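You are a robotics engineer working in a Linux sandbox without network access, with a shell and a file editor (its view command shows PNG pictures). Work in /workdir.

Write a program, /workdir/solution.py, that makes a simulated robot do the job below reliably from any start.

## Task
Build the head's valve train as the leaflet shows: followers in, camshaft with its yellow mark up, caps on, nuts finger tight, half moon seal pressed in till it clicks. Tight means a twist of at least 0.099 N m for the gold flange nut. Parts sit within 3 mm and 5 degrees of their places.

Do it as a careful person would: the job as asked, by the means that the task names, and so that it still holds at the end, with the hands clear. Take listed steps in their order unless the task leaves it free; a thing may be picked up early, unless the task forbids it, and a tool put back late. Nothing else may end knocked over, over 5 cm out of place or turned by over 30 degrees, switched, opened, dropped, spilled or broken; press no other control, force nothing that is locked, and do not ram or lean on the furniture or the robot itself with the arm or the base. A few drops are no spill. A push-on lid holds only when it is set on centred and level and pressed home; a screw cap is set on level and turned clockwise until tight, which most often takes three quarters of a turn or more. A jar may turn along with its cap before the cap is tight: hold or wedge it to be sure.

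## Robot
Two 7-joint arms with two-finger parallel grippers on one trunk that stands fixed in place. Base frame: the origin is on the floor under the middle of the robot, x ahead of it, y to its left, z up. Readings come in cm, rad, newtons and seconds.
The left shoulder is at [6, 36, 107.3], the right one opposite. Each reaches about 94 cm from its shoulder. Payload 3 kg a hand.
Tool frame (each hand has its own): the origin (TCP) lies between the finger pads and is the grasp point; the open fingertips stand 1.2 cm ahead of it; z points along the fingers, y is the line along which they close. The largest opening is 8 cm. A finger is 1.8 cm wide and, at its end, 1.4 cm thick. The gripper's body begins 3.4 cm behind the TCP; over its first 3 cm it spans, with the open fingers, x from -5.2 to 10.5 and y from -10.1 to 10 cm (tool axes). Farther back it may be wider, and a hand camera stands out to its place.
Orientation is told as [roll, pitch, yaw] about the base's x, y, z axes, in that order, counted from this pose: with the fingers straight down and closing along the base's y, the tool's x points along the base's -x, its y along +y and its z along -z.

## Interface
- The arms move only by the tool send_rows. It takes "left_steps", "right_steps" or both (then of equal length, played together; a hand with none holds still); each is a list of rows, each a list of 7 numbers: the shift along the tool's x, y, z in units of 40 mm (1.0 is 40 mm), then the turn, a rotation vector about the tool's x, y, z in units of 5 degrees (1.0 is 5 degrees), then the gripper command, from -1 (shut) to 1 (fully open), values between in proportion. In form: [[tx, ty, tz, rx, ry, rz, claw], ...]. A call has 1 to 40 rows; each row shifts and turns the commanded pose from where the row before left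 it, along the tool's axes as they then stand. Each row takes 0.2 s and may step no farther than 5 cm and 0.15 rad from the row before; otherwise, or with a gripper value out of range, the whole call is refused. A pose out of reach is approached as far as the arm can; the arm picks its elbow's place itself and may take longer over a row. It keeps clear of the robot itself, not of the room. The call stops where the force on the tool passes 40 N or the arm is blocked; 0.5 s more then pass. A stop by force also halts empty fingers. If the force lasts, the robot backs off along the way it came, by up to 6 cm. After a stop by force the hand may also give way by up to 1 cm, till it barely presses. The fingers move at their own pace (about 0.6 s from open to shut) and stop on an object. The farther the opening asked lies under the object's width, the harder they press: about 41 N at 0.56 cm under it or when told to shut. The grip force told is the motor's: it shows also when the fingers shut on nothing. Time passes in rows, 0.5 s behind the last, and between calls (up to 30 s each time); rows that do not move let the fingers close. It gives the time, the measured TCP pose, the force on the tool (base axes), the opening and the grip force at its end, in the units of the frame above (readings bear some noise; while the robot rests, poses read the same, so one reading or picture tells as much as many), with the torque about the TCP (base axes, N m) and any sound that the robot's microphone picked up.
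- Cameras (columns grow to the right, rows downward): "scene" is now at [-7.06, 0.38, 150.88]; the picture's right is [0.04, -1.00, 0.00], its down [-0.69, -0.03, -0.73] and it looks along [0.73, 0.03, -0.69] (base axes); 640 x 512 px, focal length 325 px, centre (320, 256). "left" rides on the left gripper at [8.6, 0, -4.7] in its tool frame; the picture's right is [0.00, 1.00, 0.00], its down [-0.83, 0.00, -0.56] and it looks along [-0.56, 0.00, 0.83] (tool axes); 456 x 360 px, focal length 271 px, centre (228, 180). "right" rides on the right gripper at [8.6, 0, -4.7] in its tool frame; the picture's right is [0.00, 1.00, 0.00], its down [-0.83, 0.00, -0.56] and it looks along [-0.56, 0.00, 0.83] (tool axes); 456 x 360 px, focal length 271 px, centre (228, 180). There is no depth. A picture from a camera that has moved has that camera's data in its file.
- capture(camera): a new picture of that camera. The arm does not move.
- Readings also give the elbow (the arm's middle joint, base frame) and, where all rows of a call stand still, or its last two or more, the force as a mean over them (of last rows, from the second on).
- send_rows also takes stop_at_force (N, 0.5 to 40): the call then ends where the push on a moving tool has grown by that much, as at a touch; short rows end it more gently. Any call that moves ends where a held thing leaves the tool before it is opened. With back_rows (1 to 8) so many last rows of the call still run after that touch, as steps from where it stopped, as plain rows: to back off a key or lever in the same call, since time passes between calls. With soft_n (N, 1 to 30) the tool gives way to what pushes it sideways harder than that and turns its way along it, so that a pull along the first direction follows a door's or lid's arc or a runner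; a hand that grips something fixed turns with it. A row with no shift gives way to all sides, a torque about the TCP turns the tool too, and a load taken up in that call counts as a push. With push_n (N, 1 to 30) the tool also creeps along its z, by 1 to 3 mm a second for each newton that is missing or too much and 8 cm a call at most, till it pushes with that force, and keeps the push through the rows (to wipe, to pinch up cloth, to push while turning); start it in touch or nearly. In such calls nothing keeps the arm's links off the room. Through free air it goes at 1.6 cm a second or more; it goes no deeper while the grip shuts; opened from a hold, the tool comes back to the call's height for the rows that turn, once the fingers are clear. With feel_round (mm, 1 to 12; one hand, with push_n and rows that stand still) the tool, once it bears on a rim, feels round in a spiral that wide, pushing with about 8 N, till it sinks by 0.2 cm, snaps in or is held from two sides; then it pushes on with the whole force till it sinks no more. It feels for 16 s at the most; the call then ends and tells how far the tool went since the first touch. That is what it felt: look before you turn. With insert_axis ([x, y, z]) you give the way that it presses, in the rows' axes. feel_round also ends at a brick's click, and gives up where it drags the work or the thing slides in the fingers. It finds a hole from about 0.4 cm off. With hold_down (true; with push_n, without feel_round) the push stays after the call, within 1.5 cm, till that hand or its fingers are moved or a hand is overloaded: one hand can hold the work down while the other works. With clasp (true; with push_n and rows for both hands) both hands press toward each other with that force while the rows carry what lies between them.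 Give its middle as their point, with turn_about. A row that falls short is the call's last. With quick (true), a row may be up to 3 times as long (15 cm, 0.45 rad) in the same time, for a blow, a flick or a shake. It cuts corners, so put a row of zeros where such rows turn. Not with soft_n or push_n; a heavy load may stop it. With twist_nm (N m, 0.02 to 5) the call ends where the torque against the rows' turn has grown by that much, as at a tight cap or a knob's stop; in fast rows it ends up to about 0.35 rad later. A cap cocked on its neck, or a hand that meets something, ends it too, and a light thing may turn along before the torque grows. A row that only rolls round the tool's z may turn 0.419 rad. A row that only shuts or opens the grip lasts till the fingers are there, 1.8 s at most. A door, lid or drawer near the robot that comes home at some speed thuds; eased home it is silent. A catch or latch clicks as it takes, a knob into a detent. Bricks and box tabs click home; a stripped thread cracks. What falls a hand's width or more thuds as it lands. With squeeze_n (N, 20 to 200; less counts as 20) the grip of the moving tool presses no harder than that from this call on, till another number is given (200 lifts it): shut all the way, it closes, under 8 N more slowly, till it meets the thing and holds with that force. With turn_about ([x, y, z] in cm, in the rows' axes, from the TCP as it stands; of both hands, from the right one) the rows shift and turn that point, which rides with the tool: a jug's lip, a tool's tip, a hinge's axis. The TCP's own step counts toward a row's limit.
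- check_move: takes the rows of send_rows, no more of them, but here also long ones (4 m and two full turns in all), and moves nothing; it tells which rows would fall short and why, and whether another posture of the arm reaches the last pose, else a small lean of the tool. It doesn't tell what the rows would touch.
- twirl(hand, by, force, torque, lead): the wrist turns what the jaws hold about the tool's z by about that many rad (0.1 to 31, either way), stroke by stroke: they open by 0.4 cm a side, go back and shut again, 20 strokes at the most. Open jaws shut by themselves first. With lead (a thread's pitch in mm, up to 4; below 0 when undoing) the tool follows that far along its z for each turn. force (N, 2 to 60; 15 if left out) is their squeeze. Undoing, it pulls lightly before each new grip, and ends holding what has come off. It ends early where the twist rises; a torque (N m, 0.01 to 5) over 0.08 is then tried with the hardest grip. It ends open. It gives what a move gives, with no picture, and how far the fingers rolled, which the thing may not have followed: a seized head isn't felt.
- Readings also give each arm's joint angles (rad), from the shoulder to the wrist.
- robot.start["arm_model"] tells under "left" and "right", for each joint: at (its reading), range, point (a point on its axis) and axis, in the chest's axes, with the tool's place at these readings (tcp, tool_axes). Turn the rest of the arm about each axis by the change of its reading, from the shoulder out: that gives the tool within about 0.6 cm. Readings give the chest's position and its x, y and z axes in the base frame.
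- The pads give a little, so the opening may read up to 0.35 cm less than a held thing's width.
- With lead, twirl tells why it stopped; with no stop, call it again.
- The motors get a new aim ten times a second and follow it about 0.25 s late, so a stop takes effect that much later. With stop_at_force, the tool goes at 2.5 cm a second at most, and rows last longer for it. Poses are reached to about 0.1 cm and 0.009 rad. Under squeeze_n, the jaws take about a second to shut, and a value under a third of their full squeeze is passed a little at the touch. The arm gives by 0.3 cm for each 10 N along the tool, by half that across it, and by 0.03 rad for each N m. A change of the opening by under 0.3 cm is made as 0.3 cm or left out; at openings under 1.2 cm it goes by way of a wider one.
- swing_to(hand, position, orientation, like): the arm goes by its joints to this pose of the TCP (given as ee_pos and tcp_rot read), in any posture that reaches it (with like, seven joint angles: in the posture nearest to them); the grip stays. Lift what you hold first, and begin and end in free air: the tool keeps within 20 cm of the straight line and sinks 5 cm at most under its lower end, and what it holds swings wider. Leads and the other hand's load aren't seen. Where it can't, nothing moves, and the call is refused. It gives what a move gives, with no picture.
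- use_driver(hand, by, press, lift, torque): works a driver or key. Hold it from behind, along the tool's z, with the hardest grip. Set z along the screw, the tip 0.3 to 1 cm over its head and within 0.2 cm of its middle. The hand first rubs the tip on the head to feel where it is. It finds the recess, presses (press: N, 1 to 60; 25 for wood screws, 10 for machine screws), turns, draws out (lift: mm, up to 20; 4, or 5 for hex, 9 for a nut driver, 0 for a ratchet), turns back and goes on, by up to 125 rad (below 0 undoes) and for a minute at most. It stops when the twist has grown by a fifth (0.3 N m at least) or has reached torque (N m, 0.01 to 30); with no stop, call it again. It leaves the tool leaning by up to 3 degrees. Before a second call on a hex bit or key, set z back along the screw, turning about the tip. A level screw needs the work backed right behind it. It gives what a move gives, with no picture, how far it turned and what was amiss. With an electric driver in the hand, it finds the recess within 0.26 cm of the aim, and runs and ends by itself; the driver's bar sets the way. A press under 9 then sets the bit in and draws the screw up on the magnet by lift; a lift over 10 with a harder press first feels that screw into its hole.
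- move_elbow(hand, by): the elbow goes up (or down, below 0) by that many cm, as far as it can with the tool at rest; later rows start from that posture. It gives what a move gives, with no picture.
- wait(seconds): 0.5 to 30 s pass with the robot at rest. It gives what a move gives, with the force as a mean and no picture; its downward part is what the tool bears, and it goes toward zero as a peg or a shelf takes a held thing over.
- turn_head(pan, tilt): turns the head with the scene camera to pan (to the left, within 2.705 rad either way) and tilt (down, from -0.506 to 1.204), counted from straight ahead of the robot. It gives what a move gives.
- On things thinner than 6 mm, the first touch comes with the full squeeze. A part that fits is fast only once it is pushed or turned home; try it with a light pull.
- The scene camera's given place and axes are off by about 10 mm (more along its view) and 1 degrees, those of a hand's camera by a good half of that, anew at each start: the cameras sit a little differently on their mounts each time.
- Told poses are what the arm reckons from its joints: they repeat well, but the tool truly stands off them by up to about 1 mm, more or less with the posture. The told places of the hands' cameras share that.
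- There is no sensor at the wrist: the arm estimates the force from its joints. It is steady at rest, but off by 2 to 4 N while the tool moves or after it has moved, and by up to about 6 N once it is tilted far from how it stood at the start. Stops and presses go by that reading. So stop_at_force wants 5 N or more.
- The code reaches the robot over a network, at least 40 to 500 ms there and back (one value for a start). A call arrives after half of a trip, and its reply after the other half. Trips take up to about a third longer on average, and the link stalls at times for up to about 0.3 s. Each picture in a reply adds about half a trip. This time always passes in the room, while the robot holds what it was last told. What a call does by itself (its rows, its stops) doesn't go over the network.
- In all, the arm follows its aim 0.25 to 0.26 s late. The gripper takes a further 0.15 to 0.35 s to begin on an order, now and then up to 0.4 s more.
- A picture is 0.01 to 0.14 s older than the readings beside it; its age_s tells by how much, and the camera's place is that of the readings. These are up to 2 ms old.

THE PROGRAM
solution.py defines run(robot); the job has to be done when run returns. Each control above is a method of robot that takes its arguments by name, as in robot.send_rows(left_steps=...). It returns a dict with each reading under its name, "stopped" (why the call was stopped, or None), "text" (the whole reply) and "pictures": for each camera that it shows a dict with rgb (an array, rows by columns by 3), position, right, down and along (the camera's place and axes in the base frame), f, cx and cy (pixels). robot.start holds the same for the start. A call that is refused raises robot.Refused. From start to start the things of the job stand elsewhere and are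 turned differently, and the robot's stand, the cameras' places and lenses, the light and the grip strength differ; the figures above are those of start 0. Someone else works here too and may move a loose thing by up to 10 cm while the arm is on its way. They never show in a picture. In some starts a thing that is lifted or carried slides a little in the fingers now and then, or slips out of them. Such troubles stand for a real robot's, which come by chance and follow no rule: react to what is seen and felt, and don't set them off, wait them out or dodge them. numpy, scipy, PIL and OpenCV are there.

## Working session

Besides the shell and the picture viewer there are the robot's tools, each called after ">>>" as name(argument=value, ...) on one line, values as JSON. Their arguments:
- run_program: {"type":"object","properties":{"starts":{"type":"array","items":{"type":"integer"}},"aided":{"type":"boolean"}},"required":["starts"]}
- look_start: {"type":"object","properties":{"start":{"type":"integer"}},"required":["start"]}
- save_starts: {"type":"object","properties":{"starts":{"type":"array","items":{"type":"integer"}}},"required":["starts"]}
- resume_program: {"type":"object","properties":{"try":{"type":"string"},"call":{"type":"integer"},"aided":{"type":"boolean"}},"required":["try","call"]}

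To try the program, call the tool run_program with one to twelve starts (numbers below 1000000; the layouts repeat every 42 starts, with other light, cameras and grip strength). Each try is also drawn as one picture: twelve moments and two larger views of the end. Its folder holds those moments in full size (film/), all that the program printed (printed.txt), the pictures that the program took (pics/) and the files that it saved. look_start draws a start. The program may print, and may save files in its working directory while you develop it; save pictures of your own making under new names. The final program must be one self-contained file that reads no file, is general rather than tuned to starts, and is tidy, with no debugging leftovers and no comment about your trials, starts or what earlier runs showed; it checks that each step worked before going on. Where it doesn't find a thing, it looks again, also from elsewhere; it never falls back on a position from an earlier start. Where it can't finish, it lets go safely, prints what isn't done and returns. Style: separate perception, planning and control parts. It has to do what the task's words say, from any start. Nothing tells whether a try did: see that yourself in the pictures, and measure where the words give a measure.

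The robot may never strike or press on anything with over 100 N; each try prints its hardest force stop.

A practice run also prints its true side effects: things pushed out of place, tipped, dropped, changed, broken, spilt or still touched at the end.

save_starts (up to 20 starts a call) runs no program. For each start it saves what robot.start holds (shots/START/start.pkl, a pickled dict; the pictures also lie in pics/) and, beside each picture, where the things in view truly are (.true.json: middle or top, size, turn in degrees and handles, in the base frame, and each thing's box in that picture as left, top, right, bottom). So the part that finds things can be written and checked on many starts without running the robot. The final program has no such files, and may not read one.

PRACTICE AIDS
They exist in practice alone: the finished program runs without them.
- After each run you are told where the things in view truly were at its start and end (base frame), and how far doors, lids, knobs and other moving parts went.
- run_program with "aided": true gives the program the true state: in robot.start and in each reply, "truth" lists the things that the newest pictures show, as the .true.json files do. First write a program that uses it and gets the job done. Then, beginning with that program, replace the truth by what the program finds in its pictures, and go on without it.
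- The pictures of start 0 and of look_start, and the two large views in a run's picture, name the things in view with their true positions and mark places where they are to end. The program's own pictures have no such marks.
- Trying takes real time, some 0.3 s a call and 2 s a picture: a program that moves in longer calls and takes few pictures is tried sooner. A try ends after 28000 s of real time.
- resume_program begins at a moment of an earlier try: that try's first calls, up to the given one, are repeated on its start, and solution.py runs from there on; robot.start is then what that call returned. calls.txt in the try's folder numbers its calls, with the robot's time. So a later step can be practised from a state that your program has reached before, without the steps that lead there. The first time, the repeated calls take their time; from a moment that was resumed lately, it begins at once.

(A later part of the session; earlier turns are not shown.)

>>> run_program(starts=[1,2,3,5,7,8,9,10], aided=false)

```text
start 1: the program ran to its end; ended at 558 s after 189 calls; force stops 0; side effects: red lead a tipped; red lead b tipped; red lead a was pushed out of place; picture: runs/052_start1/film.png
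truly, at the start (base frame, cm): cam follower middle [62.9, 28.1, 74.3], turned -95.0 degrees; cam follower middle [62.4, 21.9, 74.3], turned -95.0 degrees; cam follower middle [68.8, 27.6, 74.3], turned -95.0 degrees; cam follower middle [68.3, 21.4, 74.3], turned -95.0 degrees; cam follower middle [74.8, 27.1, 74.3], turned -95.0 degrees; cam follower middle [74.3, 20.9, 74.3], turned -95.0 degrees; new camshaft middle [64.8, -0.2, 76.2], turned -88.0 degrees; cam cap middle [69.8, -27.8, 73.8], turned 3.0 degrees; cam cap middle [74.4, -27.5, 73.8], turned 3.0 degrees; cam cap middle [79.0, -27.2, 73.8], turned 3.0 degrees; gold flange nut middle [60.3, -23.8, 73.3], turned -87.0 degrees; gold flange nut middle [60.6, -28.3, 73.3], turned -87.0 degrees; gold flange nut middle [60.9, -32.8, 73.3], turned -87.0 degrees; gold flange nut middle [64.9, -23.6, 73.3], turned -87.0 degrees; gold flange nut middle [65.2, -28.1, 73.3], turned -87.0 degrees; gold flange nut middle [65.5, -32.6, 73.3], turned -87.0 degrees
truly, at the end (base frame, cm): cam follower middle [62.9, 28.1, 74.3], turned -95.0 degrees; cam follower middle [62.4, 21.9, 74.3], turned -95.0 degrees; cam follower middle [68.8, 27.6, 74.3], turned -95.0 degrees; cam follower middle [68.3, 21.4, 74.3], turned -95.0 degrees; cam follower middle [74.8, 27.1, 74.3], turned -95.0 degrees; cam follower middle [74.3, 20.9, 74.3], turned -95.0 degrees; new camshaft middle [64.8, -0.2, 76.2], turned -88.0 degrees; cam cap middle [69.8, -27.9, 73.8], turned 4.0 degrees; cam cap middle [74.4, -27.6, 73.8], turned 4.0 degrees; cam cap middle [79.0, -27.3, 73.8], turned 4.0 degrees; gold flange nut middle [60.3, -24.0, 73.3], turned -86.0 degrees; gold flange nut middle [60.6, -28.5, 73.3], turned -86.0 degrees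; gold flange nut middle [60.9, -33.0, 73.3], turned -86.0 degrees; gold flange nut middle [64.9, -23.7, 73.3], turned -86.0 degrees; gold flange nut middle [65.2, -28.2, 73.3], turned -86.0 degrees; gold flange nut middle [65.5, -31.8, 73.3], turned 120.0 degrees
[255] the fingers did not get the nut properly
[486] upset nut 90
[544] leg 0 0
[558] not done: 6 x follower
[558] not done: 1 x camshaft
[558] not done: 3 x cap
[558] not done: 6 x nut
[558] not done: 1 x seal

start 2: the program ran to its end; ended at 272 s after 103 calls; force stops 0; side effects: none; picture: runs/052_start2/film.png
truly, at the start (base frame, cm): cam follower middle [68.7, 26.8, 74.3], turned -84.0 degrees; cam follower middle [69.4, 20.7, 74.3], turned -84.0 degrees; cam follower middle [74.7, 27.5, 74.3], turned -84.0 degrees; cam follower middle [75.3, 21.3, 74.3], turned -84.0 degrees; cam follower middle [80.6, 28.1, 74.3], turned -84.0 degrees; cam follower middle [81.3, 22.0, 74.3], turned -84.0 degrees; new camshaft middle [62.7, -0.1, 76.2], turned -90.0 degrees; cam cap middle [72.2, -28.3, 73.8], turned 2.0 degrees; cam cap middle [76.8, -28.2, 73.8], turned 2.0 degrees; cam cap middle [81.4, -28.0, 73.8], turned 2.0 degrees; gold flange nut middle [62.8, -24.1, 73.3], turned -88.0 degrees; gold flange nut middle [63.0, -28.6, 73.3], turned -88.0 degrees; gold flange nut middle [63.1, -33.1, 73.3], turned -88.0 degrees; gold flange nut middle [67.4, -24.0, 73.3], turned -88.0 degrees; gold flange nut middle [67.6, -28.5, 73.3], turned -88.0 degrees; gold flange nut middle [67.7, -33.0, 73.3], turned -88.0 degrees
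truly, at the end (base frame, cm): cam follower middle [68.7, 26.8, 74.3], turned -84.0 degrees; cam follower middle [69.4, 20.7, 74.3], turned -84.0 degrees; cam follower middle [74.7, 27.5, 74.3], turned -84.0 degrees; cam follower middle [75.3, 21.3, 74.3], turned -84.0 degrees; cam follower middle [80.6, 28.1, 74.3], turned -84.0 degrees; cam follower middle [81.3, 22.0, 74.3], turned -84.0 degrees; new camshaft middle [62.7, -0.1, 76.2], turned -90.0 degrees; cam cap middle [72.1, -28.4, 73.8], turned 2.0 degrees; cam cap middle [76.7, -28.3, 73.8], turned 2.0 degrees; cam cap middle [81.3, -28.1, 73.8], turned 2.0 degrees; gold flange nut middle [62.8, -24.3, 73.3], turned -88.0 degrees; gold flange nut middle [63.1, -33.3, 73.3], turned -88.0 degrees; gold flange nut middle [67.4, -24.1, 73.3], turned -88.0 degrees; gold flange nut middle [67.7, -33.1, 73.3], turned -88.0 degrees; half moon seal middle [87.8, -27.8, 73.7], turned -88.0 degrees; black boot middle [62.3, -49.5, 74.6], turned -90.0 degrees
[213] upset nut 90
[238] the fingers did not get the nut properly
[259] leg 0 0
[271] not done: 6 x follower
[271] not done: 1 x camshaft
[271] not done: 3 x cap
[271] not done: 6 x nut
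[271] not done: 1 x seal

start 3: the program ran to its end; ended at 1614 s after 530 calls; force stops 0; side effects: none; picture: runs/052_start3/film.png
truly, at the start (base frame, cm): cam follower middle [65.7, 26.0, 74.3], turned -92.0 degrees; cam follower middle [65.4, 19.8, 74.3], turned -92.0 degrees; cam follower middle [71.7, 25.8, 74.3], turned -92.0 degrees; cam follower middle [71.4, 19.6, 74.3], turned -92.0 degrees; cam follower middle [77.7, 25.5, 74.3], turned -92.0 degrees; cam follower middle [77.4, 19.3, 74.3], turned -92.0 degrees; new camshaft middle [63.5, -0.8, 76.2], turned -99.0 degrees; cam cap middle [70.9, -25.5, 73.8], turned 0.0 degrees; cam cap middle [75.5, -25.4, 73.8], turned 0.0 degrees; cam cap middle [80.1, -25.4, 73.8], turned 0.0 degrees; gold flange nut middle [61.7, -21.0, 73.3], turned -90.0 degrees; gold flange nut middle [61.7, -25.5, 73.3], turned -90.0 degrees; gold flange nut middle [61.7, -30.0, 73.3], turned -90.0 degrees; gold flange nut middle [66.3, -21.0, 73.3], turned -90.0 degrees; gold flange nut middle [66.3, -25.5, 73.3], turned -90.0 degrees; gold flange nut middle [66.3, -30.0, 73.3], turned -90.0 degrees
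truly, at the end (base frame, cm): cam follower middle [65.7, 26.0, 74.3], turned -92.0 degrees; cam follower middle [65.4, 19.8, 74.3], turned -92.0 degrees; cam follower middle [71.7, 25.8, 74.3], turned -92.0 degrees; cam follower middle [71.4, 19.6, 74.3], turned -92.0 degrees; cam follower middle [77.7, 25.5, 74.3], turned -92.0 degrees; cam follower middle [77.4, 19.3, 74.3], turned -92.0 degrees; new camshaft middle [63.5, -0.8, 76.2], turned -99.0 degrees; cam cap middle [70.9, -25.5, 73.8], turned 0.0 degrees; cam cap middle [75.5, -25.4, 73.8], turned 0.0 degrees; cam cap middle [80.1, -25.4, 73.8], turned 0.0 degrees; gold flange nut middle [61.7, -21.0, 73.3], turned -90.0 degrees; gold flange nut middle [61.7, -25.5, 73.3], turned -90.0 degrees; gold flange nut middle [61.7, -30.0, 73.3], turned -90.0 degrees; gold flange nut middle [66.3, -21.0, 73.3], turned -90.0 degrees; gold flange nut middle [66.3, -25.5, 73.3], turned -90.0 degrees; gold flange nut middle [66.6, -30.0, 73.3], turned -180.0 degrees
[168] the part left the fingers
[715] upset nut 180
[1076] leg 0 90
[1163] leg 1 180
[1528] leg 2 90
[1604] leg 3 0
[1614] not done: 6 x follower
[1614] not done: 1 x camshaft
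[1614] not done: 3 x cap
[1614] not done: 6 x nut
[1614] not done: 1 x seal

start 5: the program ran to its end; ended at 528 s after 200 calls; force stops 3, the hardest at 40 N; side effects: none; picture: runs/052_start5/film.png
truly, at the start (base frame, cm): cam follower middle [63.3, 25.8, 74.3], turned -81.0 degrees; cam follower middle [64.3, 19.6, 74.3], turned -81.0 degrees; cam follower middle [69.3, 26.7, 74.3], turned -81.0 degrees; cam follower middle [70.2, 20.5, 74.3], turned -81.0 degrees; cam follower middle [75.2, 27.6, 74.3], turned -81.0 degrees; cam follower middle [76.1, 21.5, 74.3], turned -81.0 degrees; new camshaft middle [63.3, -1.3, 76.2], turned -94.0 degrees; cam cap middle [71.9, -27.2, 73.8], turned -4.0 degrees; cam cap middle [76.5, -27.5, 73.8], turned -4.0 degrees; cam cap middle [81.1, -27.8, 73.8], turned -4.0 degrees; gold flange nut middle [63.1, -22.1, 73.3], turned -94.0 degrees; gold flange nut middle [62.8, -26.6, 73.3], turned -94.0 degrees; gold flange nut middle [62.5, -31.1, 73.3], turned -94.0 degrees; gold flange nut middle [67.7, -22.4, 73.3], turned -94.0 degrees; gold flange nut middle [67.4, -26.9, 73.3], turned -94.0 degrees; gold flange nut middle [67.1, -31.4, 73.3], turned -94.0 degrees
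truly, at the end (base frame, cm): cam follower middle [63.3, 25.8, 74.3], turned -81.0 degrees; cam follower middle [64.3, 19.6, 74.3], turned -81.0 degrees; cam follower middle [69.3, 26.7, 74.3], turned -81.0 degrees; cam follower middle [70.2, 20.5, 74.3], turned -81.0 degrees; cam follower middle [75.2, 27.6, 74.3], turned -81.0 degrees; cam follower middle [76.1, 21.5, 74.3], turned -81.0 degrees; new camshaft middle [63.3, -1.3, 76.2], turned -94.0 degrees; cam cap middle [72.0, -27.4, 73.8], turned -3.0 degrees; cam cap middle [76.6, -27.7, 73.8], turned -3.0 degrees; cam cap middle [81.2, -27.9, 73.8], turned -3.0 degrees; gold flange nut middle [65.4, -35.2, 72.7], turned 105.0 degrees; gold flange nut middle [67.1, -31.6, 73.3], turned -93.0 degrees; half moon seal middle [87.6, -28.3, 73.7], turned -93.0 degrees; black boot middle [62.3, -49.5, 74.6], turned -90.0 degrees
[241] the fingers did not get the nut properly
[284] the fingers did not get the nut properly
[304] upset nut 90
[328] the fingers did not get the nut properly
[345] leg 0 90
[367] the fingers did not get the nut properly
[384] leg 1 90
[408] the fingers did not get the nut properly
[428] leg 2 90
[452] the fingers did not get the nut properly
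[472] leg 3 90
[494] the fingers did not get the nut properly
[514] leg 4 90
[528] not done: 6 x follower
[528] not done: 1 x camshaft
[528] not done: 3 x cap
[528] not done: 6 x nut
[528] not done: 1 x seal

start 7: the program ran to its end; ended at 895 s after 254 calls; force stops 1, the hardest at 40 N; side effects: red lead a tipped; red lead b tipped; picture: runs/052_start7/film.png
truly, at the start (base frame, cm): cam follower middle [64.3, 35.8, 74.3], turned -86.0 degrees; cam follower middle [64.7, 29.6, 74.3], turned -86.0 degrees; cam follower middle [70.3, 36.2, 74.3], turned -86.0 degrees; cam follower middle [70.7, 30.0, 74.3], turned -86.0 degrees; cam follower middle [76.3, 36.6, 74.3], turned -86.0 degrees; cam follower middle [76.7, 30.4, 74.3], turned -86.0 degrees; new camshaft middle [64.1, 7.4, 76.2], turned -87.0 degrees; cam cap middle [68.9, -17.1, 73.8], turned -1.0 degrees; cam cap middle [73.5, -17.2, 73.8], turned -1.0 degrees; cam cap middle [78.1, -17.2, 73.8], turned -1.0 degrees; gold flange nut middle [59.8, -12.5, 73.3], turned -91.0 degrees; gold flange nut middle [59.7, -17.0, 73.3], turned -91.0 degrees; gold flange nut middle [59.7, -21.5, 73.3], turned -91.0 degrees; gold flange nut middle [64.4, -12.6, 73.3], turned -91.0 degrees; gold flange nut middle [64.3, -17.1, 73.3], turned -91.0 degrees; gold flange nut middle [64.3, -21.6, 73.3], turned -91.0 degrees
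truly, at the end (base frame, cm): cam follower middle [64.3, 35.8, 74.3], turned -86.0 degrees; cam follower middle [64.7, 29.6, 74.3], turned -86.0 degrees; cam follower middle [70.3, 36.2, 74.3], turned -86.0 degrees; cam follower middle [70.7, 30.0, 74.3], turned -86.0 degrees; cam follower middle [76.3, 36.6, 74.3], turned -86.0 degrees; cam follower middle [76.7, 30.4, 74.3], turned -86.0 degrees; new camshaft middle [64.1, 7.4, 76.2], turned -87.0 degrees; cam cap middle [68.9, -17.2, 73.8], turned 0.0 degrees; cam cap middle [73.5, -17.2, 73.8], turned 0.0 degrees; cam cap middle [78.1, -17.2, 73.8], turned 0.0 degrees; half moon seal middle [58.9, 39.9, 72.6], turned -179.0 degrees
[488] upset seal 90
[531] something is in the way at the seal
[548] leg 0 90
[592] something is in the way at the seal
[612] leg 1 90
[653] the fingers did not get the seal properly
[670] leg 2 90
[777] leg 3 90
[863] leg 4 90
[895] not done: 6 x follower
[895] not done: 1 x camshaft
[895] not done: 3 x cap
[895] not done: 6 x nut
[895] not done: 1 x seal

start 8: the program ran to its end; ended at 791 s after 217 calls; force stops 0; side effects: none; picture: runs/052_start8/film.png
truly, at the start (base frame, cm): cam follower middle [67.2, 25.0, 74.3], turned -85.0 degrees; cam follower middle [67.6, 18.8, 74.3], turned -85.0 degrees; cam follower middle [73.1, 25.5, 74.3], turned -85.0 degrees; cam follower middle [73.6, 19.3, 74.3], turned -85.0 degrees; cam follower middle [79.1, 25.9, 74.3], turned -85.0 degrees; cam follower middle [79.6, 19.7, 74.3], turned -85.0 degrees; new camshaft middle [64.3, -1.3, 76.2], turned -89.0 degrees; cam cap middle [72.7, -26.5, 73.8], turned 4.0 degrees; cam cap middle [77.3, -26.1, 73.8], turned 4.0 degrees; cam cap middle [81.8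, -25.8, 73.8], turned 4.0 degrees; gold flange nut middle [63.2, -22.6, 73.3], turned -86.0 degrees; gold flange nut middle [63.5, -27.1, 73.3], turned -86.0 degrees; gold flange nut middle [63.8, -31.6, 73.3], turned -86.0 degrees; gold flange nut middle [67.8, -22.3, 73.3], turned -86.0 degrees; gold flange nut middle [68.1, -26.8, 73.3], turned -86.0 degrees; gold flange nut middle [68.4, -31.3, 73.3], turned -86.0 degrees
truly, at the end (base frame, cm): cam follower middle [67.2, 25.0, 74.3], turned -85.0 degrees; cam follower middle [60.1, 21.9, 73.3], turned -161.0 degrees; cam follower middle [73.1, 25.5, 74.3], turned -85.0 degrees; cam follower middle [73.6, 19.3, 74.3], turned -85.0 degrees; cam follower middle [79.1, 25.9, 74.3], turned -85.0 degrees; cam follower middle [79.6, 19.8, 74.3], turned -85.0 degrees; new camshaft middle [64.3, -1.3, 76.2], turned -89.0 degrees; cam cap middle [72.7, -26.5, 73.8], turned 4.0 degrees; cam cap middle [77.3, -26.1, 73.8], turned 4.0 degrees; cam cap middle [81.8, -25.8, 73.8], turned 4.0 degrees; gold flange nut middle [68.4, -31.3, 73.3], turned -86.0 degrees; half moon seal middle [88.3, -25.4, 73.7], turned -86.0 degrees; black boot middle [62.3, -49.5, 74.6], turned -90.0 degrees
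[551] upset follower 180
[660] leg 0 90
[752] leg 1 0
[790] not done: 6 x follower
[790] not done: 1 x camshaft
[790] not done: 3 x cap
[790] not done: 6 x nut
[790] not done: 1 x seal

start 9: the program ran to its end; ended at 714 s after 229 calls; force stops 0; side effects: none; picture: runs/052_start9/film.png
truly, at the start (base frame, cm): cam follower middle [67.9, 27.8, 74.3], turned -98.0 degrees; cam follower middle [67.1, 21.6, 74.3], turned -98.0 degrees; cam follower middle [73.9, 27.0, 74.3], turned -98.0 degrees; cam follower middle [73.0, 20.8, 74.3], turned -98.0 degrees; cam follower middle [79.8, 26.1, 74.3], turned -98.0 degrees; cam follower middle [78.9, 20.0, 74.3], turned -98.0 degrees; new camshaft middle [63.8, -0.9, 76.2], turned -82.0 degrees; cam cap middle [71.7, -26.8, 73.8], turned 2.0 degrees; cam cap middle [76.3, -26.7, 73.8], turned 2.0 degrees; cam cap middle [80.9, -26.6, 73.8], turned 2.0 degrees; gold flange nut middle [62.4, -22.6, 73.3], turned -88.0 degrees; gold flange nut middle [62.5, -27.1, 73.3], turned -88.0 degrees; gold flange nut middle [62.6, -31.6, 73.3], turned -88.0 degrees; gold flange nut middle [67.0, -22.5, 73.3], turned -88.0 degrees; gold flange nut middle [67.1, -27.0, 73.3], turned -88.0 degrees; gold flange nut middle [67.2, -31.5, 73.3], turned -88.0 degrees
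truly, at the end (base frame, cm): cam follower middle [67.9, 27.8, 74.3], turned -98.0 degrees; cam follower middle [67.1, 21.6, 74.3], turned -98.0 degrees; cam follower middle [73.8, 27.0, 74.3], turned -98.0 degrees; cam follower middle [73.0, 20.8, 74.3], turned -98.0 degrees; cam follower middle [79.8, 26.2, 74.3], turned -98.0 degrees; cam follower middle [78.9, 20.0, 74.3], turned -98.0 degrees; new camshaft middle [63.8, -0.9, 76.2], turned -82.0 degrees; cam cap middle [87.0, 20.5, 72.8], turned -148.0 degrees; cam cap middle [76.3, -26.7, 73.8], turned 2.0 degrees; cam cap middle [80.9, -26.6, 73.8], turned 2.0 degrees; gold flange nut middle [67.2, -31.5, 73.3], turned -88.0 degrees; half moon seal middle [87.4, -26.4, 73.7], turned -88.0 degrees; black boot middle [62.3, -49.5, 74.6], turned -90.0 degrees
[211] upset cap 90
[278] the cap has turned too far in the fingers
[300] leg 0 86
[381] leg 1 90
[483] leg 2 90
[573] leg 3 99
[643] the cap has turned too far in the fingers
[656] nothing bears the cap there
[676] leg 4 90
[713] not done: 6 x follower
[713] not done: 1 x camshaft
[713] not done: 3 x cap
[713] not done: 6 x nut
[713] not done: 1 x seal

start 10: the program ran to its end; ended at 1094 s after 327 calls; force stops 0; side effects: none; picture: runs/052_start10/film.png
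truly, at the start (base frame, cm): cam follower middle [70.6, 27.0, 74.3], turned -85.0 degrees; cam follower middle [71.2, 20.9, 74.3], turned -85.0 degrees; cam follower middle [76.6, 27.6, 74.3], turned -85.0 degrees; cam follower middle [77.2, 21.4, 74.3], turned -85.0 degrees; cam follower middle [82.6, 28.1, 74.3], turned -85.0 degrees; cam follower middle [83.1, 21.9, 74.3], turned -85.0 degrees; new camshaft middle [62.4, -0.1, 76.2], turned -95.0 degrees; cam cap middle [71.6, -28.1, 73.8], turned 0.0 degrees; cam cap middle [76.2, -28.1, 73.8], turned 0.0 degrees; cam cap middle [80.8, -28.1, 73.8], turned 0.0 degrees; gold flange nut middle [62.4, -23.7, 73.3], turned -90.0 degrees; gold flange nut middle [62.4, -28.2, 73.3], turned -90.0 degrees; gold flange nut middle [62.4, -32.7, 73.3], turned -90.0 degrees; gold flange nut middle [67.0, -23.6, 73.3], turned -90.0 degrees; gold flange nut middle [67.0, -28.1, 73.3], turned -90.0 degrees; gold flange nut middle [67.0, -32.6, 73.3], turned -90.0 degrees
truly, at the end (base frame, cm): cam follower middle [70.6, 27.0, 74.3], turned -85.0 degrees; cam follower middle [71.2, 20.9, 74.3], turned -85.0 degrees; cam follower middle [76.6, 27.6, 74.3], turned -85.0 degrees; cam follower middle [77.2, 21.4, 74.3], turned -85.0 degrees; cam follower middle [82.6, 28.1, 74.3], turned -85.0 degrees; cam follower middle [83.1, 21.9, 74.3], turned -85.0 degrees; new camshaft middle [62.4, -0.1, 76.2], turned -95.0 degrees; cam cap middle [71.7, -28.1, 73.8], turned 0.0 degrees; cam cap middle [76.3, -28.1, 73.8], turned 0.0 degrees; cam cap middle [80.9, -28.1, 73.8], turned 0.0 degrees; gold flange nut middle [64.4, 26.5, 72.5], turned -97.0 degrees; half moon seal middle [87.3, -28.1, 73.7], turned -90.0 degrees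; black boot middle [62.3, -49.5, 74.6], turned -90.0 degrees
[830] upset nut 90
[924] leg 0 180
[998] leg 1 90
[1082] leg 2 0
[1094] not done: 6 x follower
[1094] not done: 1 x camshaft
[1094] not done: 3 x cap
[1094] not done: 6 x nut
[1094] not done: 1 x seal
```

```bash
cd /workdir; for r in runs/052_*; do echo == $r; grep "PRINT\| LEG \| NOW " $r/log.txt | sed 's/  */ /g; s/cpu.*//; s/last=False//; s/\(\.[0-9]\)[0-9]/\1/g' | cut -c1-190; done
```

```text
== runs/052_start1
[ 166.2] LEG nut(-14.1 -31.5 -11.2 | 60.7 0.0 0.0) Leg[right take(-14.1 -31.3 -9.5 | 90.7 39.0 -0.0) leave(-12.5 -36.2 -10.5 | 180.0 -27.0 0.0)  w=1.5 cost=6.9] [66. 90.]
[ 224.2] NOW nut(-11.4 -35.8 -10.8 | -0.6 0.0 180.0)
[ 224.2] LEG nut(-11.4 -35.8 -10.8 | -0.6 0.0 180.0) Leg[right take(-11.2 -35.9 -10.0 | -30.6 42.0 0.0) leave(-12.2 -36.2 -10.5 | 180.0 -27.0 0.0)  w=1.5 cost=8.9] [111. 99.]
[ 254.8] PRINT the fingers did not get the nut properly
[ 275.6] NOW nut(-13.2 -34.8 -10.9 | 29.4 0.0 180.0)
[ 275.6] LEG nut(-13.2 -34.8 -10.9 | 29.4 0.0 180.0) Leg[right take(-13.0 -34.8 -10.0 | -0.6 42.0 0.0) leave(-10.1 -36.3 -10.5 | 150.0 -27.0 0.0)  w=1.5 cost=8.9] [111. 99.]
[ 486.0] NOW nut(-10.5 -36.5 -11.3 | -120.0 0.0 90.0)
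[ 486.0] PRINT upset nut 90
[ 486.0] LEG nut(-10.5 -36.5 -11.3 | -120.0 0.0 90.0) Leg[right take(-11.0 -36.2 -10.3 | -30.0 -12.0 0.0) leave(-14.1 -30.7 -9.6 | 90.0 39.0 0.0)  w=1.5 cost=9.5] [39. 2.]
[ 544.3] NOW nut(-14.1 -30.7 -11.3 | 31.5 0.0 0.0)
[ 544.3] PRINT leg 0 0
[ 557.8] PRINT not done: 6 x follower
[ 557.8] PRINT not done: 1 x camshaft
[ 557.8] PRINT not done: 3 x cap
[ 557.8] PRINT not done: 6 x nut
[ 557.8] PRINT not done: 1 x seal
== runs/052_start10
[ 165.2] LEG nut(-12.3 -27.2 -11.2 | 0.8 0.0 0.0) Leg[right take(-12.2 -27.3 -9.5 | -29.2 39.0 0.0) leave(-13.2 -17.1 -10.5 | 90.0 -27.0 -0.0)  w=1.5 cost=7.8] [66. 90.]
[ 287.6] NOW nut(-12.3 -31.7 -10.7 | 9.7 0.0 180.0)
[ 287.6] LEG nut(-12.3 -31.7 -10.7 | 9.7 0.0 180.0) Leg[right take(-12.1 -31.8 -9.7 | -20.3 45.0 0.0) leave(-10.9 -27.2 -9.6 | 180.0 -24.0 0.0)  w=1.5 cost=8.5] [111. 99.]
[ 587.6] NOW nut(-12.4 -22.6 -10.6 | 25.8 0.0 180.0)
[ 587.6] LEG nut(-12.4 -22.6 -10.6 | 25.8 0.0 180.0) Leg[right take(-12.4 -22.7 -10.1 | 105.8 -24.0 0.0) leave(-12.2 -18.7 -10.5 | -90.0 45.0 0.0)  w=1.5 cost=10.9] [111. 99.]
[ 829.9] NOW nut(-12.4 -19.0 -11.3 | 177.7 0.0 90.0)
[ 829.9] PRINT upset nut 90
[ 829.9] LEG nut(-12.4 -19.0 -11.3 | 177.7 0.0 90.0) Leg[right take(-12.4 -19.3 -10.4 | -92.3 3.0 0.0) leave(-20.0 23.1 -10.5 | 150.0 45.0 0.0)  w=1.5 cost=19.6] [48. 16.]
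[ 923.9] NOW nut(-19.7 22.7 -10.9 | -1.9 0.0 180.0)
[ 923.9] PRINT leg 0 180
[ 923.9] LEG nut(-19.7 22.7 -10.9 | -1.9 0.0 180.0) Leg[right take(-19.9 22.8 -10.4 | 148.1 42.0 0.0) leave(-16.9 22.9 -10.5 | 60.0 -21.0 0.0)  w=1.5 cost=28.4] [117. 105.]
[ 997.6] NOW nut(-16.6 22.8 -11.3 | 150.0 0.0 90.0)
[ 997.6] PRINT leg 1 90
[ 997.6] LEG nut(-16.6 22.8 -11.3 | 150.0 0.0 90.0) Leg[left take(-16.1 23.6 -10.5 | -120.0 -21.0 0.0) leave(-15.0 27.8 -10.3 | -90.0 30.0 0.0)  w=1.5 cost=8.2] [39. 2.]
[ 1081.6] NOW nut(-15.0 27.5 -12.0 | 55.8 0.0 0.0)
[ 1081.6] PRINT leg 2 0
[ 1094.0] PRINT not done: 6 x follower
[ 1094.0] PRINT not done: 1 x camshaft
[ 1094.0] PRINT not done: 3 x cap
[ 1094.0] PRINT not done: 6 x nut
[ 1094.0] PRINT not done: 1 x seal
== runs/052_start2
[ 156.9] LEG nut(-11.8 -27.5 -11.2 | 2.1 0.0 0.0) Leg[right take(-11.7 -27.5 -9.6 | 2.1 39.0 -0.0) leave(-12.5 -36.5 -10.5 | 180.0 -27.0 0.0)  w=1.4 cost=7.8] [66. 88.]
[ 212.9] NOW nut(-13.6 -35.7 -11.4 | 87.4 0.0 90.0)
[ 212.9] PRINT upset nut 90
[ 212.9] LEG nut(-13.6 -35.7 -11.4 | 87.4 0.0 90.0) Leg[right take(-12.7 -35.8 -10.1 | 177.4 -21.0 0.0) leave(-11.0 -27.5 -9.3 | 0.0 36.0 0.0)  w=1.5 cost=8.1] [33. 1.]
[ 238.3] PRINT the fingers did not get the nut properly
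[ 259.2] NOW nut(-11.6 -32.0 -11.2 | 64.3 0.0 0.0)
[ 259.2] PRINT leg 0 0
[ 271.4] PRINT not done: 6 x follower
[ 271.4] PRINT not done: 1 x camshaft
[ 271.4] PRINT not done: 3 x cap
[ 271.4] PRINT not done: 6 x nut
[ 271.4] PRINT not done: 1 x seal
== runs/052_start3
[ 143.8] LEG nut(-13.2 -28.9 -11.2 | 61.4 0.0 0.0) Leg[right take(-13.0 -29.0 -9.5 | -28.6 42.0 0.0) leave(-12.8 -34.2 -10.5 | 180.0 -27.0 0.0)  w=1.5 cost=25.1] [69. 95.]
[ 167.9] PRINT the part left the fingers
[ 212.5] NOW nut(-12.9 -29.0 -11.3 | 43.6 0.0 0.0)
[ 212.5] LEG nut(-12.9 -29.0 -11.3 | 43.6 0.0 0.0) Leg[right take(-12.7 -29.1 -9.4 | -16.4 45.0 0.0) leave(-12.6 -29.9 -9.6 | 120.0 -24.0 0.0)  w=1.4 cost=24.4] [69. 93.]
[ 626.3] NOW nut(-13.0 -28.6 -10.6 | 31.6 0.0 90.0)
[ 626.3] LEG nut(-13.0 -28.6 -10.6 | 31.6 0.0 90.0) Leg[right take(-12.9 -28.8 -9.8 | -58.4 -12.0 0.0) leave(-13.2 -29.3 -9.7 | -90.0 48.0 0.0)  w=1.5 cost=8.0] [150. 179.]
[ 714.8] NOW nut(-13.2 -29.2 -10.2 | 5.1 0.0 180.0)
[ 714.8] PRINT upset nut 180
[ 714.8] LEG nut(-13.2 -29.2 -10.2 | 5.1 0.0 180.0) Leg[right take(-13.2 -29.4 -9.6 | -84.9 45.0 0.0) leave(-13.6 -28.1 -9.6 | -60.0 -15.0 0.0)  w=1.5 cost=27.8] [120. 111.]
[ 1076.5] NOW nut(-13.1 -29.1 -10.8 | -157.7 0.0 90.0)
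[ 1076.5] PRINT leg 0 90
[ 1076.5] LEG nut(-13.1 -29.1 -10.8 | -157.7 0.0 90.0) Leg[right take(-13.5 -28.1 -10.0 | 112.3 42.0 0.0) leave(-12.9 -29.4 -9.6 | 120.0 -24.0 0.0)  w=1.5 cost=7.3] [24. 0.]
[ 1162.8] NOW nut(-12.9 -29.4 -10.2 | -0.9 0.0 180.0)
[ 1162.8] PRINT leg 1 180
[ 1162.8] LEG nut(-12.9 -29.4 -10.2 | -0.9 0.0 180.0) Leg[right take(-12.9 -29.6 -9.7 | -90.9 48.0 0.0) leave(-13.6 -28.1 -9.7 | -60.0 -15.0 0.0)  w=1.5 cost=28.1] [117. 105.]
[ 1527.5] NOW nut(-13.3 -27.7 -10.5 | 29.0 0.0 90.0)
[ 1527.5] PRINT leg 2 90
[ 1527.5] LEG nut(-13.3 -27.7 -10.5 | 29.0 0.0 90.0) Leg[right take(-12.9 -28.6 -9.4 | 119.0 -27.0 0.0) leave(-12.4 -28.9 -9.5 | 0.0 36.0 0.0)  w=1.5 cost=6.4] [27. 1.]
[ 1603.5] NOW nut(-12.9 -28.9 -11.2 | 30.4 0.0 0.0)
[ 1603.5] PRINT leg 3 0
[ 1614.2] PRINT not done: 6 x follower
[ 1614.2] PRINT not done: 1 x camshaft
[ 1614.2] PRINT not done: 3 x cap
[ 1614.2] PRINT not done: 6 x nut
[ 1614.2] PRINT not done: 1 x seal
== runs/052_start5
[ 156.1] LEG nut(-12.2 -25.8 -11.1 | 117.9 0.0 0.0) Leg[right take(-12.0 -25.9 -9.5 | -32.1 42.0 0.0) leave(-12.5 -35.5 -10.5 | 180.0 -27.0 0.0)  w=1.5 cost=25.5] [69. 95.]
[ 216.5] NOW nut(-13.5 -35.5 -11.3 | 90.3 0.0 90.0)
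[ 216.5] LEG nut(-13.5 -35.5 -11.3 | 90.3 0.0 90.0) Leg[right take(-13.3 -35.5 -10.4 | 0.3 -9.0 0.0) leave(-11.8 -26.0 -9.4 | -30.0 39.0 0.0)  w=1.5 cost=10.8] [138. 173.]
[ 241.1] PRINT the fingers did not get the nut properly
[ 260.6] NOW nut(-12.9 -34.7 -11.4 | 90.4 0.0 90.0)
[ 260.6] LEG nut(-12.9 -34.7 -11.4 | 90.4 0.0 90.0) Leg[right take(-12.8 -34.7 -10.5 | 20.4 -9.0 0.0) leave(-15.1 -33.9 -10.3 | 90.0 42.0 0.0)  w=1.5 cost=14.8] [137. 176.]
[ 284.4] PRINT the fingers did not get the nut properly
[ 303.6] NOW nut(-11.5 -34.4 -11.4 | -70.2 -0.0 90.0)
[ 303.6] PRINT upset nut 90
[ 303.6] LEG nut(-11.5 -34.4 -11.4 | -70.2 -0.0 90.0) Leg[right take(-11.7 -34.5 -10.4 | -0.2 -9.0 0.0) leave(-14.6 -33.8 -10.5 | 90.0 42.0 0.0)  w=1.5 cost=14.8] [43. 4.]
[ 328.1] PRINT the fingers did not get the nut properly
[ 345.3] NOW nut(-12.4 -34.1 -11.4 | 88.5 0.0 90.0)
[ 345.3] PRINT leg 0 90
[ 345.3] LEG nut(-12.4 -34.1 -11.4 | 88.5 0.0 90.0) Leg[right take(-11.7 -34.1 -10.3 | -1.5 39.0 0.0) leave(-11.4 -26.2 -9.5 | 150.0 -18.0 0.0)  w=1.5 cost=7.3] [33. 1.]
[ 366.9] PRINT the fingers did not get the nut properly
[ 383.8] NOW nut(-12.5 -34.0 -11.3 | 86.5 0.0 90.0)
[ 383.8] PRINT leg 1 90
[ 383.8] LEG nut(-12.5 -34.0 -11.3 | 86.5 0.0 90.0) Leg[right take(-11.1 -34.1 -10.5 | 176.5 -27.0 0.0) leave(-11.8 -26.0 -9.1 | -30.0 39.0 0.0)  w=1.5 cost=8.8] [24. 0.]
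[ 408.4] PRINT the fingers did not get the nut properly
[ 427.7] NOW nut(-13.5 -34.0 -11.3 | 101.9 0.0 90.0)
[ 427.7] PRINT leg 2 90
[ 427.7] LEG nut(-13.5 -34.0 -11.3 | 101.9 0.0 90.0) Leg[right take(-13.3 -34.0 -10.2 | -168.1 -12.0 0.0) leave(-9.7 -35.5 -10.5 | -30.0 39.0 0.0)  w=1.5 cost=10.3] [39. 2.]
[ 452.4] PRINT the fingers did not get the nut properly
[ 471.8] NOW nut(-13.9 -33.9 -11.4 | -71.7 0.0 90.0)
[ 471.8] PRINT leg 3 90
[ 471.8] LEG nut(-13.9 -33.9 -11.4 | -71.7 0.0 90.0) Leg[right take(-14.4 -34.1 -10.4 | 18.3 -6.0 0.0) leave(-11.7 -34.3 -10.5 | 90.0 45.0 0.0)  w=1.5 cost=10.9] [39. 2.]
[ 494.2] PRINT the fingers did not get the nut properly
[ 514.2] NOW nut(-14.7 -34.2 -11.3 | 102.8 0.0 90.0)
[ 514.2] PRINT leg 4 90
[ 528.0] PRINT not done: 6 x follower
[ 528.0] PRINT not done: 1 x camshaft
[ 528.0] PRINT not done: 3 x cap
[ 528.0] PRINT not done: 6 x nut
[ 528.0] PRINT not done: 1 x seal
== runs/052_start7
[ 257.5] LEG seal(-20.1 -15.0 -10.3 | -0.0 0.1 -0.1) Leg[right take(-20.2 -15.0 -10.1 | 180.0 12.0 0.0) leave(-12.4 -35.7 -10.2 | 180.0 -9.0 0.0)  w=1.3 cost=38.8] [21. 7.]
[ 307.1] NOW seal(-12.6 -35.8 -10.4 | 0.8 0.0 0.0)
[ 307.1] LEG seal(-12.6 -35.8 -10.4 | 0.8 0.0 0.0) Leg[right take(-12.6 -35.6 -9.6 | 70.8 36.0 0.0) leave(-21.3 -15.0 -9.7 | 0.0 -12.0 0.0)  w=3.3 cost=38.1] [48. 72.]
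[ 398.5] NOW seal(-21.8 -15.4 -11.5 | -73.4 0.0 90.0)
[ 398.5] LEG seal(-21.8 -15.4 -11.5 | -73.4 0.0 90.0) Leg[right take(-21.5 -15.3 -10.5 | -163.4 -3.0 0.0) leave(-11.7 -35.7 -10.5 | 0.0 42.0 0.0)  w=3.3 cost=23.0] [135. 105.]
[ 488.4] NOW seal(-12.6 -35.2 -11.4 | 80.5 0.0 90.0)
[ 488.4] PRINT upset seal 90
[ 488.4] LEG seal(-12.6 -35.2 -11.4 | 80.5 0.0 90.0) Leg[right take(-12.7 -35.2 -10.4 | -9.5 42.0 0.0) leave(-20.9 16.7 -10.0 | 0.0 -27.0 0.0)  w=3.3 cost=12.6] [21. 7.]
[ 530.8] PRINT something is in the way at the seal
[ 548.5] NOW seal(-12.6 -35.2 -11.3 | 80.1 0.0 90.0)
[ 548.5] PRINT leg 0 90
[ 548.5] LEG seal(-12.6 -35.2 -11.3 | 80.1 0.0 90.0) Leg[right take(-12.8 -35.2 -10.4 | 170.1 -27.0 0.0) leave(-20.9 16.7 -10.1 | 180.0 42.0 0.0)  w=3.3 cost=13.7] [21. 7.]
[ 591.9] PRINT something is in the way at the seal
[ 611.5] NOW seal(-12.6 -35.2 -11.3 | 80.1 -0.0 90.0)
[ 611.5] PRINT leg 1 90
[ 611.5] LEG seal(-12.6 -35.2 -11.3 | 80.1 -0.0 90.0) Leg[right take(-12.8 -35.1 -10.3 | 10.1 39.0 -0.0) leave(-20.9 16.5 -10.0 | 0.0 -27.0 0.0)  w=3.3 cost=16.4] [31. 8.]
[ 652.9] PRINT the fingers did not get the seal properly
[ 669.5] NOW seal(-13.5 -36.3 -11.4 | 44.4 0.0 90.0)
[ 669.5] PRINT leg 2 90
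[ 669.5] LEG seal(-13.5 -36.3 -11.4 | 44.4 0.0 90.0) Leg[right take(-13.9 -35.6 -10.2 | 34.4 42.0 -0.0) leave(-21.2 16.7 -9.8 | 0.0 -27.0 0.0)  w=1.6 cost=26.0] [81. 16.]
[ 777.1] NOW seal(-18.5 16.5 -11.4 | 22.2 0.0 90.0)
[ 777.1] PRINT leg 3 90
[ 777.1] LEG seal(-18.5 16.5 -11.4 | 22.2 0.0 90.0) Leg[left take(-18.6 16.8 -10.6 | -87.8 -6.0 -0.0) leave(-19.9 31.1 -10.4 | 0.0 3.0 0.0)  w=3.3 cost=29.7] [98. 90.]
[ 863.2] NOW seal(-19.7 31.2 -11.4 | 110.5 0.0 90.0)
[ 863.2] PRINT leg 4 90
[ 894.7] PRINT not done: 6 x follower
[ 894.7] PRINT not done: 1 x camshaft
[ 894.7] PRINT not done: 3 x cap
[ 894.7] PRINT not done: 6 x nut
[ 894.7] PRINT not done: 1 x seal
== runs/052_start8
[ 144.3] LEG follower(-11.9 19.8 -10.9 | 14.0 0.0 0.0) Leg[right take(-11.9 19.8 -8.3 | 14.0 -21.0 0.0) leave(-19.5 19.3 -9.5 | 150.0 45.0 0.0)  w=3.0 cost=25.8] [66. 89.]
[ 492.4] NOW follower(-18.2 18.3 -10.5 | -118.4 0.0 90.0)
[ 492.4] LEG follower(-18.2 18.3 -10.5 | -118.4 0.0 90.0) Leg[left take(-19.3 18.9 -10.0 | 151.6 -6.0 0.0) leave(-19.0 25.6 -9.8 | -90.0 48.0 0.0)  w=3.0 cost=9.5] [144. 176.]
[ 551.4] NOW follower(-18.6 24.0 -9.6 | 4.2 0.0 180.0)
[ 551.4] PRINT upset follower 180
[ 551.4] LEG follower(-18.6 24.0 -9.6 | 4.2 0.0 180.0) Leg[right take(-18.8 24.1 -10.0 | 164.2 42.0 0.0) leave(-19.3 29.1 -9.6 | 60.0 -24.0 0.0)  w=3.0 cost=26.3] [114. 91.]
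[ 660.5] NOW follower(-20.1 27.6 -10.4 | 149.8 13.1 90.5)
[ 660.5] PRINT leg 0 90
[ 660.5] LEG follower(-20.1 27.6 -10.4 | 149.8 13.1 90.5) Leg[left take(-19.4 28.8 -10.3 | -120.3 -21.0 0.0) leave(-19.0 23.8 -10.1 | -90.0 45.0 0.0)  w=3.0 cost=8.6] [24. 1.]
[ 752.3] NOW follower(-19.2 23.0 -12.1 | 5.5 0.0 0.0)
[ 752.3] PRINT leg 1 0
[ 790.5] PRINT not done: 6 x follower
[ 790.5] PRINT not done: 1 x camshaft
[ 790.5] PRINT not done: 3 x cap
[ 790.5] PRINT not done: 6 x nut
[ 790.5] PRINT not done: 1 x seal
== runs/052_start9
[ 142.1] LEG cap(-7.7 -25.8 -11.1 | 91.7 0.0 0.0) Leg[right take(-7.6 -25.8 -9.1 | 171.7 -27.0 0.0) leave(-19.7 27.0 -9.8 | 180.0 33.0 0.0)  w=6.7 cost=14.0] [60. 90.]
[ 211.4] NOW cap(-18.3 26.8 -11.1 | -91.8 0.0 90.0)
[ 211.4] PRINT upset cap 90
[ 211.4] LEG cap(-18.3 26.8 -11.1 | -91.8 0.0 90.0) Leg[left take(-19.3 24.4 -10.4 | -91.8 18.0 -0.0) leave(5.7 26.0 -9.8 | -150.0 12.0 0.0)  w=2.0 cost=35.1] [90. 90.]
[ 277.8] PRINT the cap has turned too far in the fingers
[ 300.4] NOW cap(-18.2 26.8 -11.2 | -92.1 1.9 86.4)
[ 300.4] PRINT leg 0 86
[ 300.4] LEG cap(-18.2 26.8 -11.2 | -92.1 1.9 86.4) Leg[left take(-19.3 24.4 -10.5 | -92.0 18.0 0.0) leave(8.3 21.9 -7.3 | -60.0 -21.0 0.0)  w=2.0 cost=39.0] [90. 90.]
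[ 380.8] NOW cap(8.3 23.9 -11.1 | -61.2 -0.0 90.0)
[ 380.8] PRINT leg 1 90
[ 380.8] LEG cap(8.3 23.9 -11.1 | -61.2 -0.0 90.0) Leg[left take(6.2 25.5 -10.4 | -51.2 -9.0 0.0) leave(-20.5 28.4 -8.8 | -30.0 9.0 -0.0)  w=2.0 cost=30.1] [87. 90.]
[ 483.3] NOW cap(-17.6 27.9 -11.2 | -29.6 0.0 90.0)
[ 483.3] PRINT leg 2 90
[ 483.3] LEG cap(-17.6 27.9 -11.2 | -29.6 0.0 90.0) Leg[left take(-20.2 28.2 -10.5 | -29.6 9.0 0.0) leave(6.3 23.4 -10.3 | -60.0 -12.0 0.0)  w=2.0 cost=36.3] [90. 90.]
[ 573.1] NOW cap(8.4 21.9 -10.9 | -59.1 3.1 99.1)
[ 573.1] PRINT leg 3 99
[ 573.1] LEG cap(8.4 21.9 -10.9 | -59.1 3.1 99.1) Leg[left take(6.3 23.5 -10.2 | -59.6 -12.0 0.0) leave(-19.9 28.7 -8.2 | -60.0 9.0 0.0)  w=2.0 cost=29.0] [90. 90.]
[ 643.4] PRINT the cap has turned too far in the fingers
[ 655.5] PRINT nothing bears the cap there
[ 676.2] NOW cap(8.4 22.0 -11.1 | -56.5 0.0 90.0)
[ 676.2] PRINT leg 4 90
[ 713.4] PRINT not done: 6 x follower
[ 713.4] PRINT not done: 1 x camshaft
[ 713.4] PRINT not done: 3 x cap
[ 713.4] PRINT not done: 6 x nut
[ 713.4] PRINT not done: 1 x seal
```

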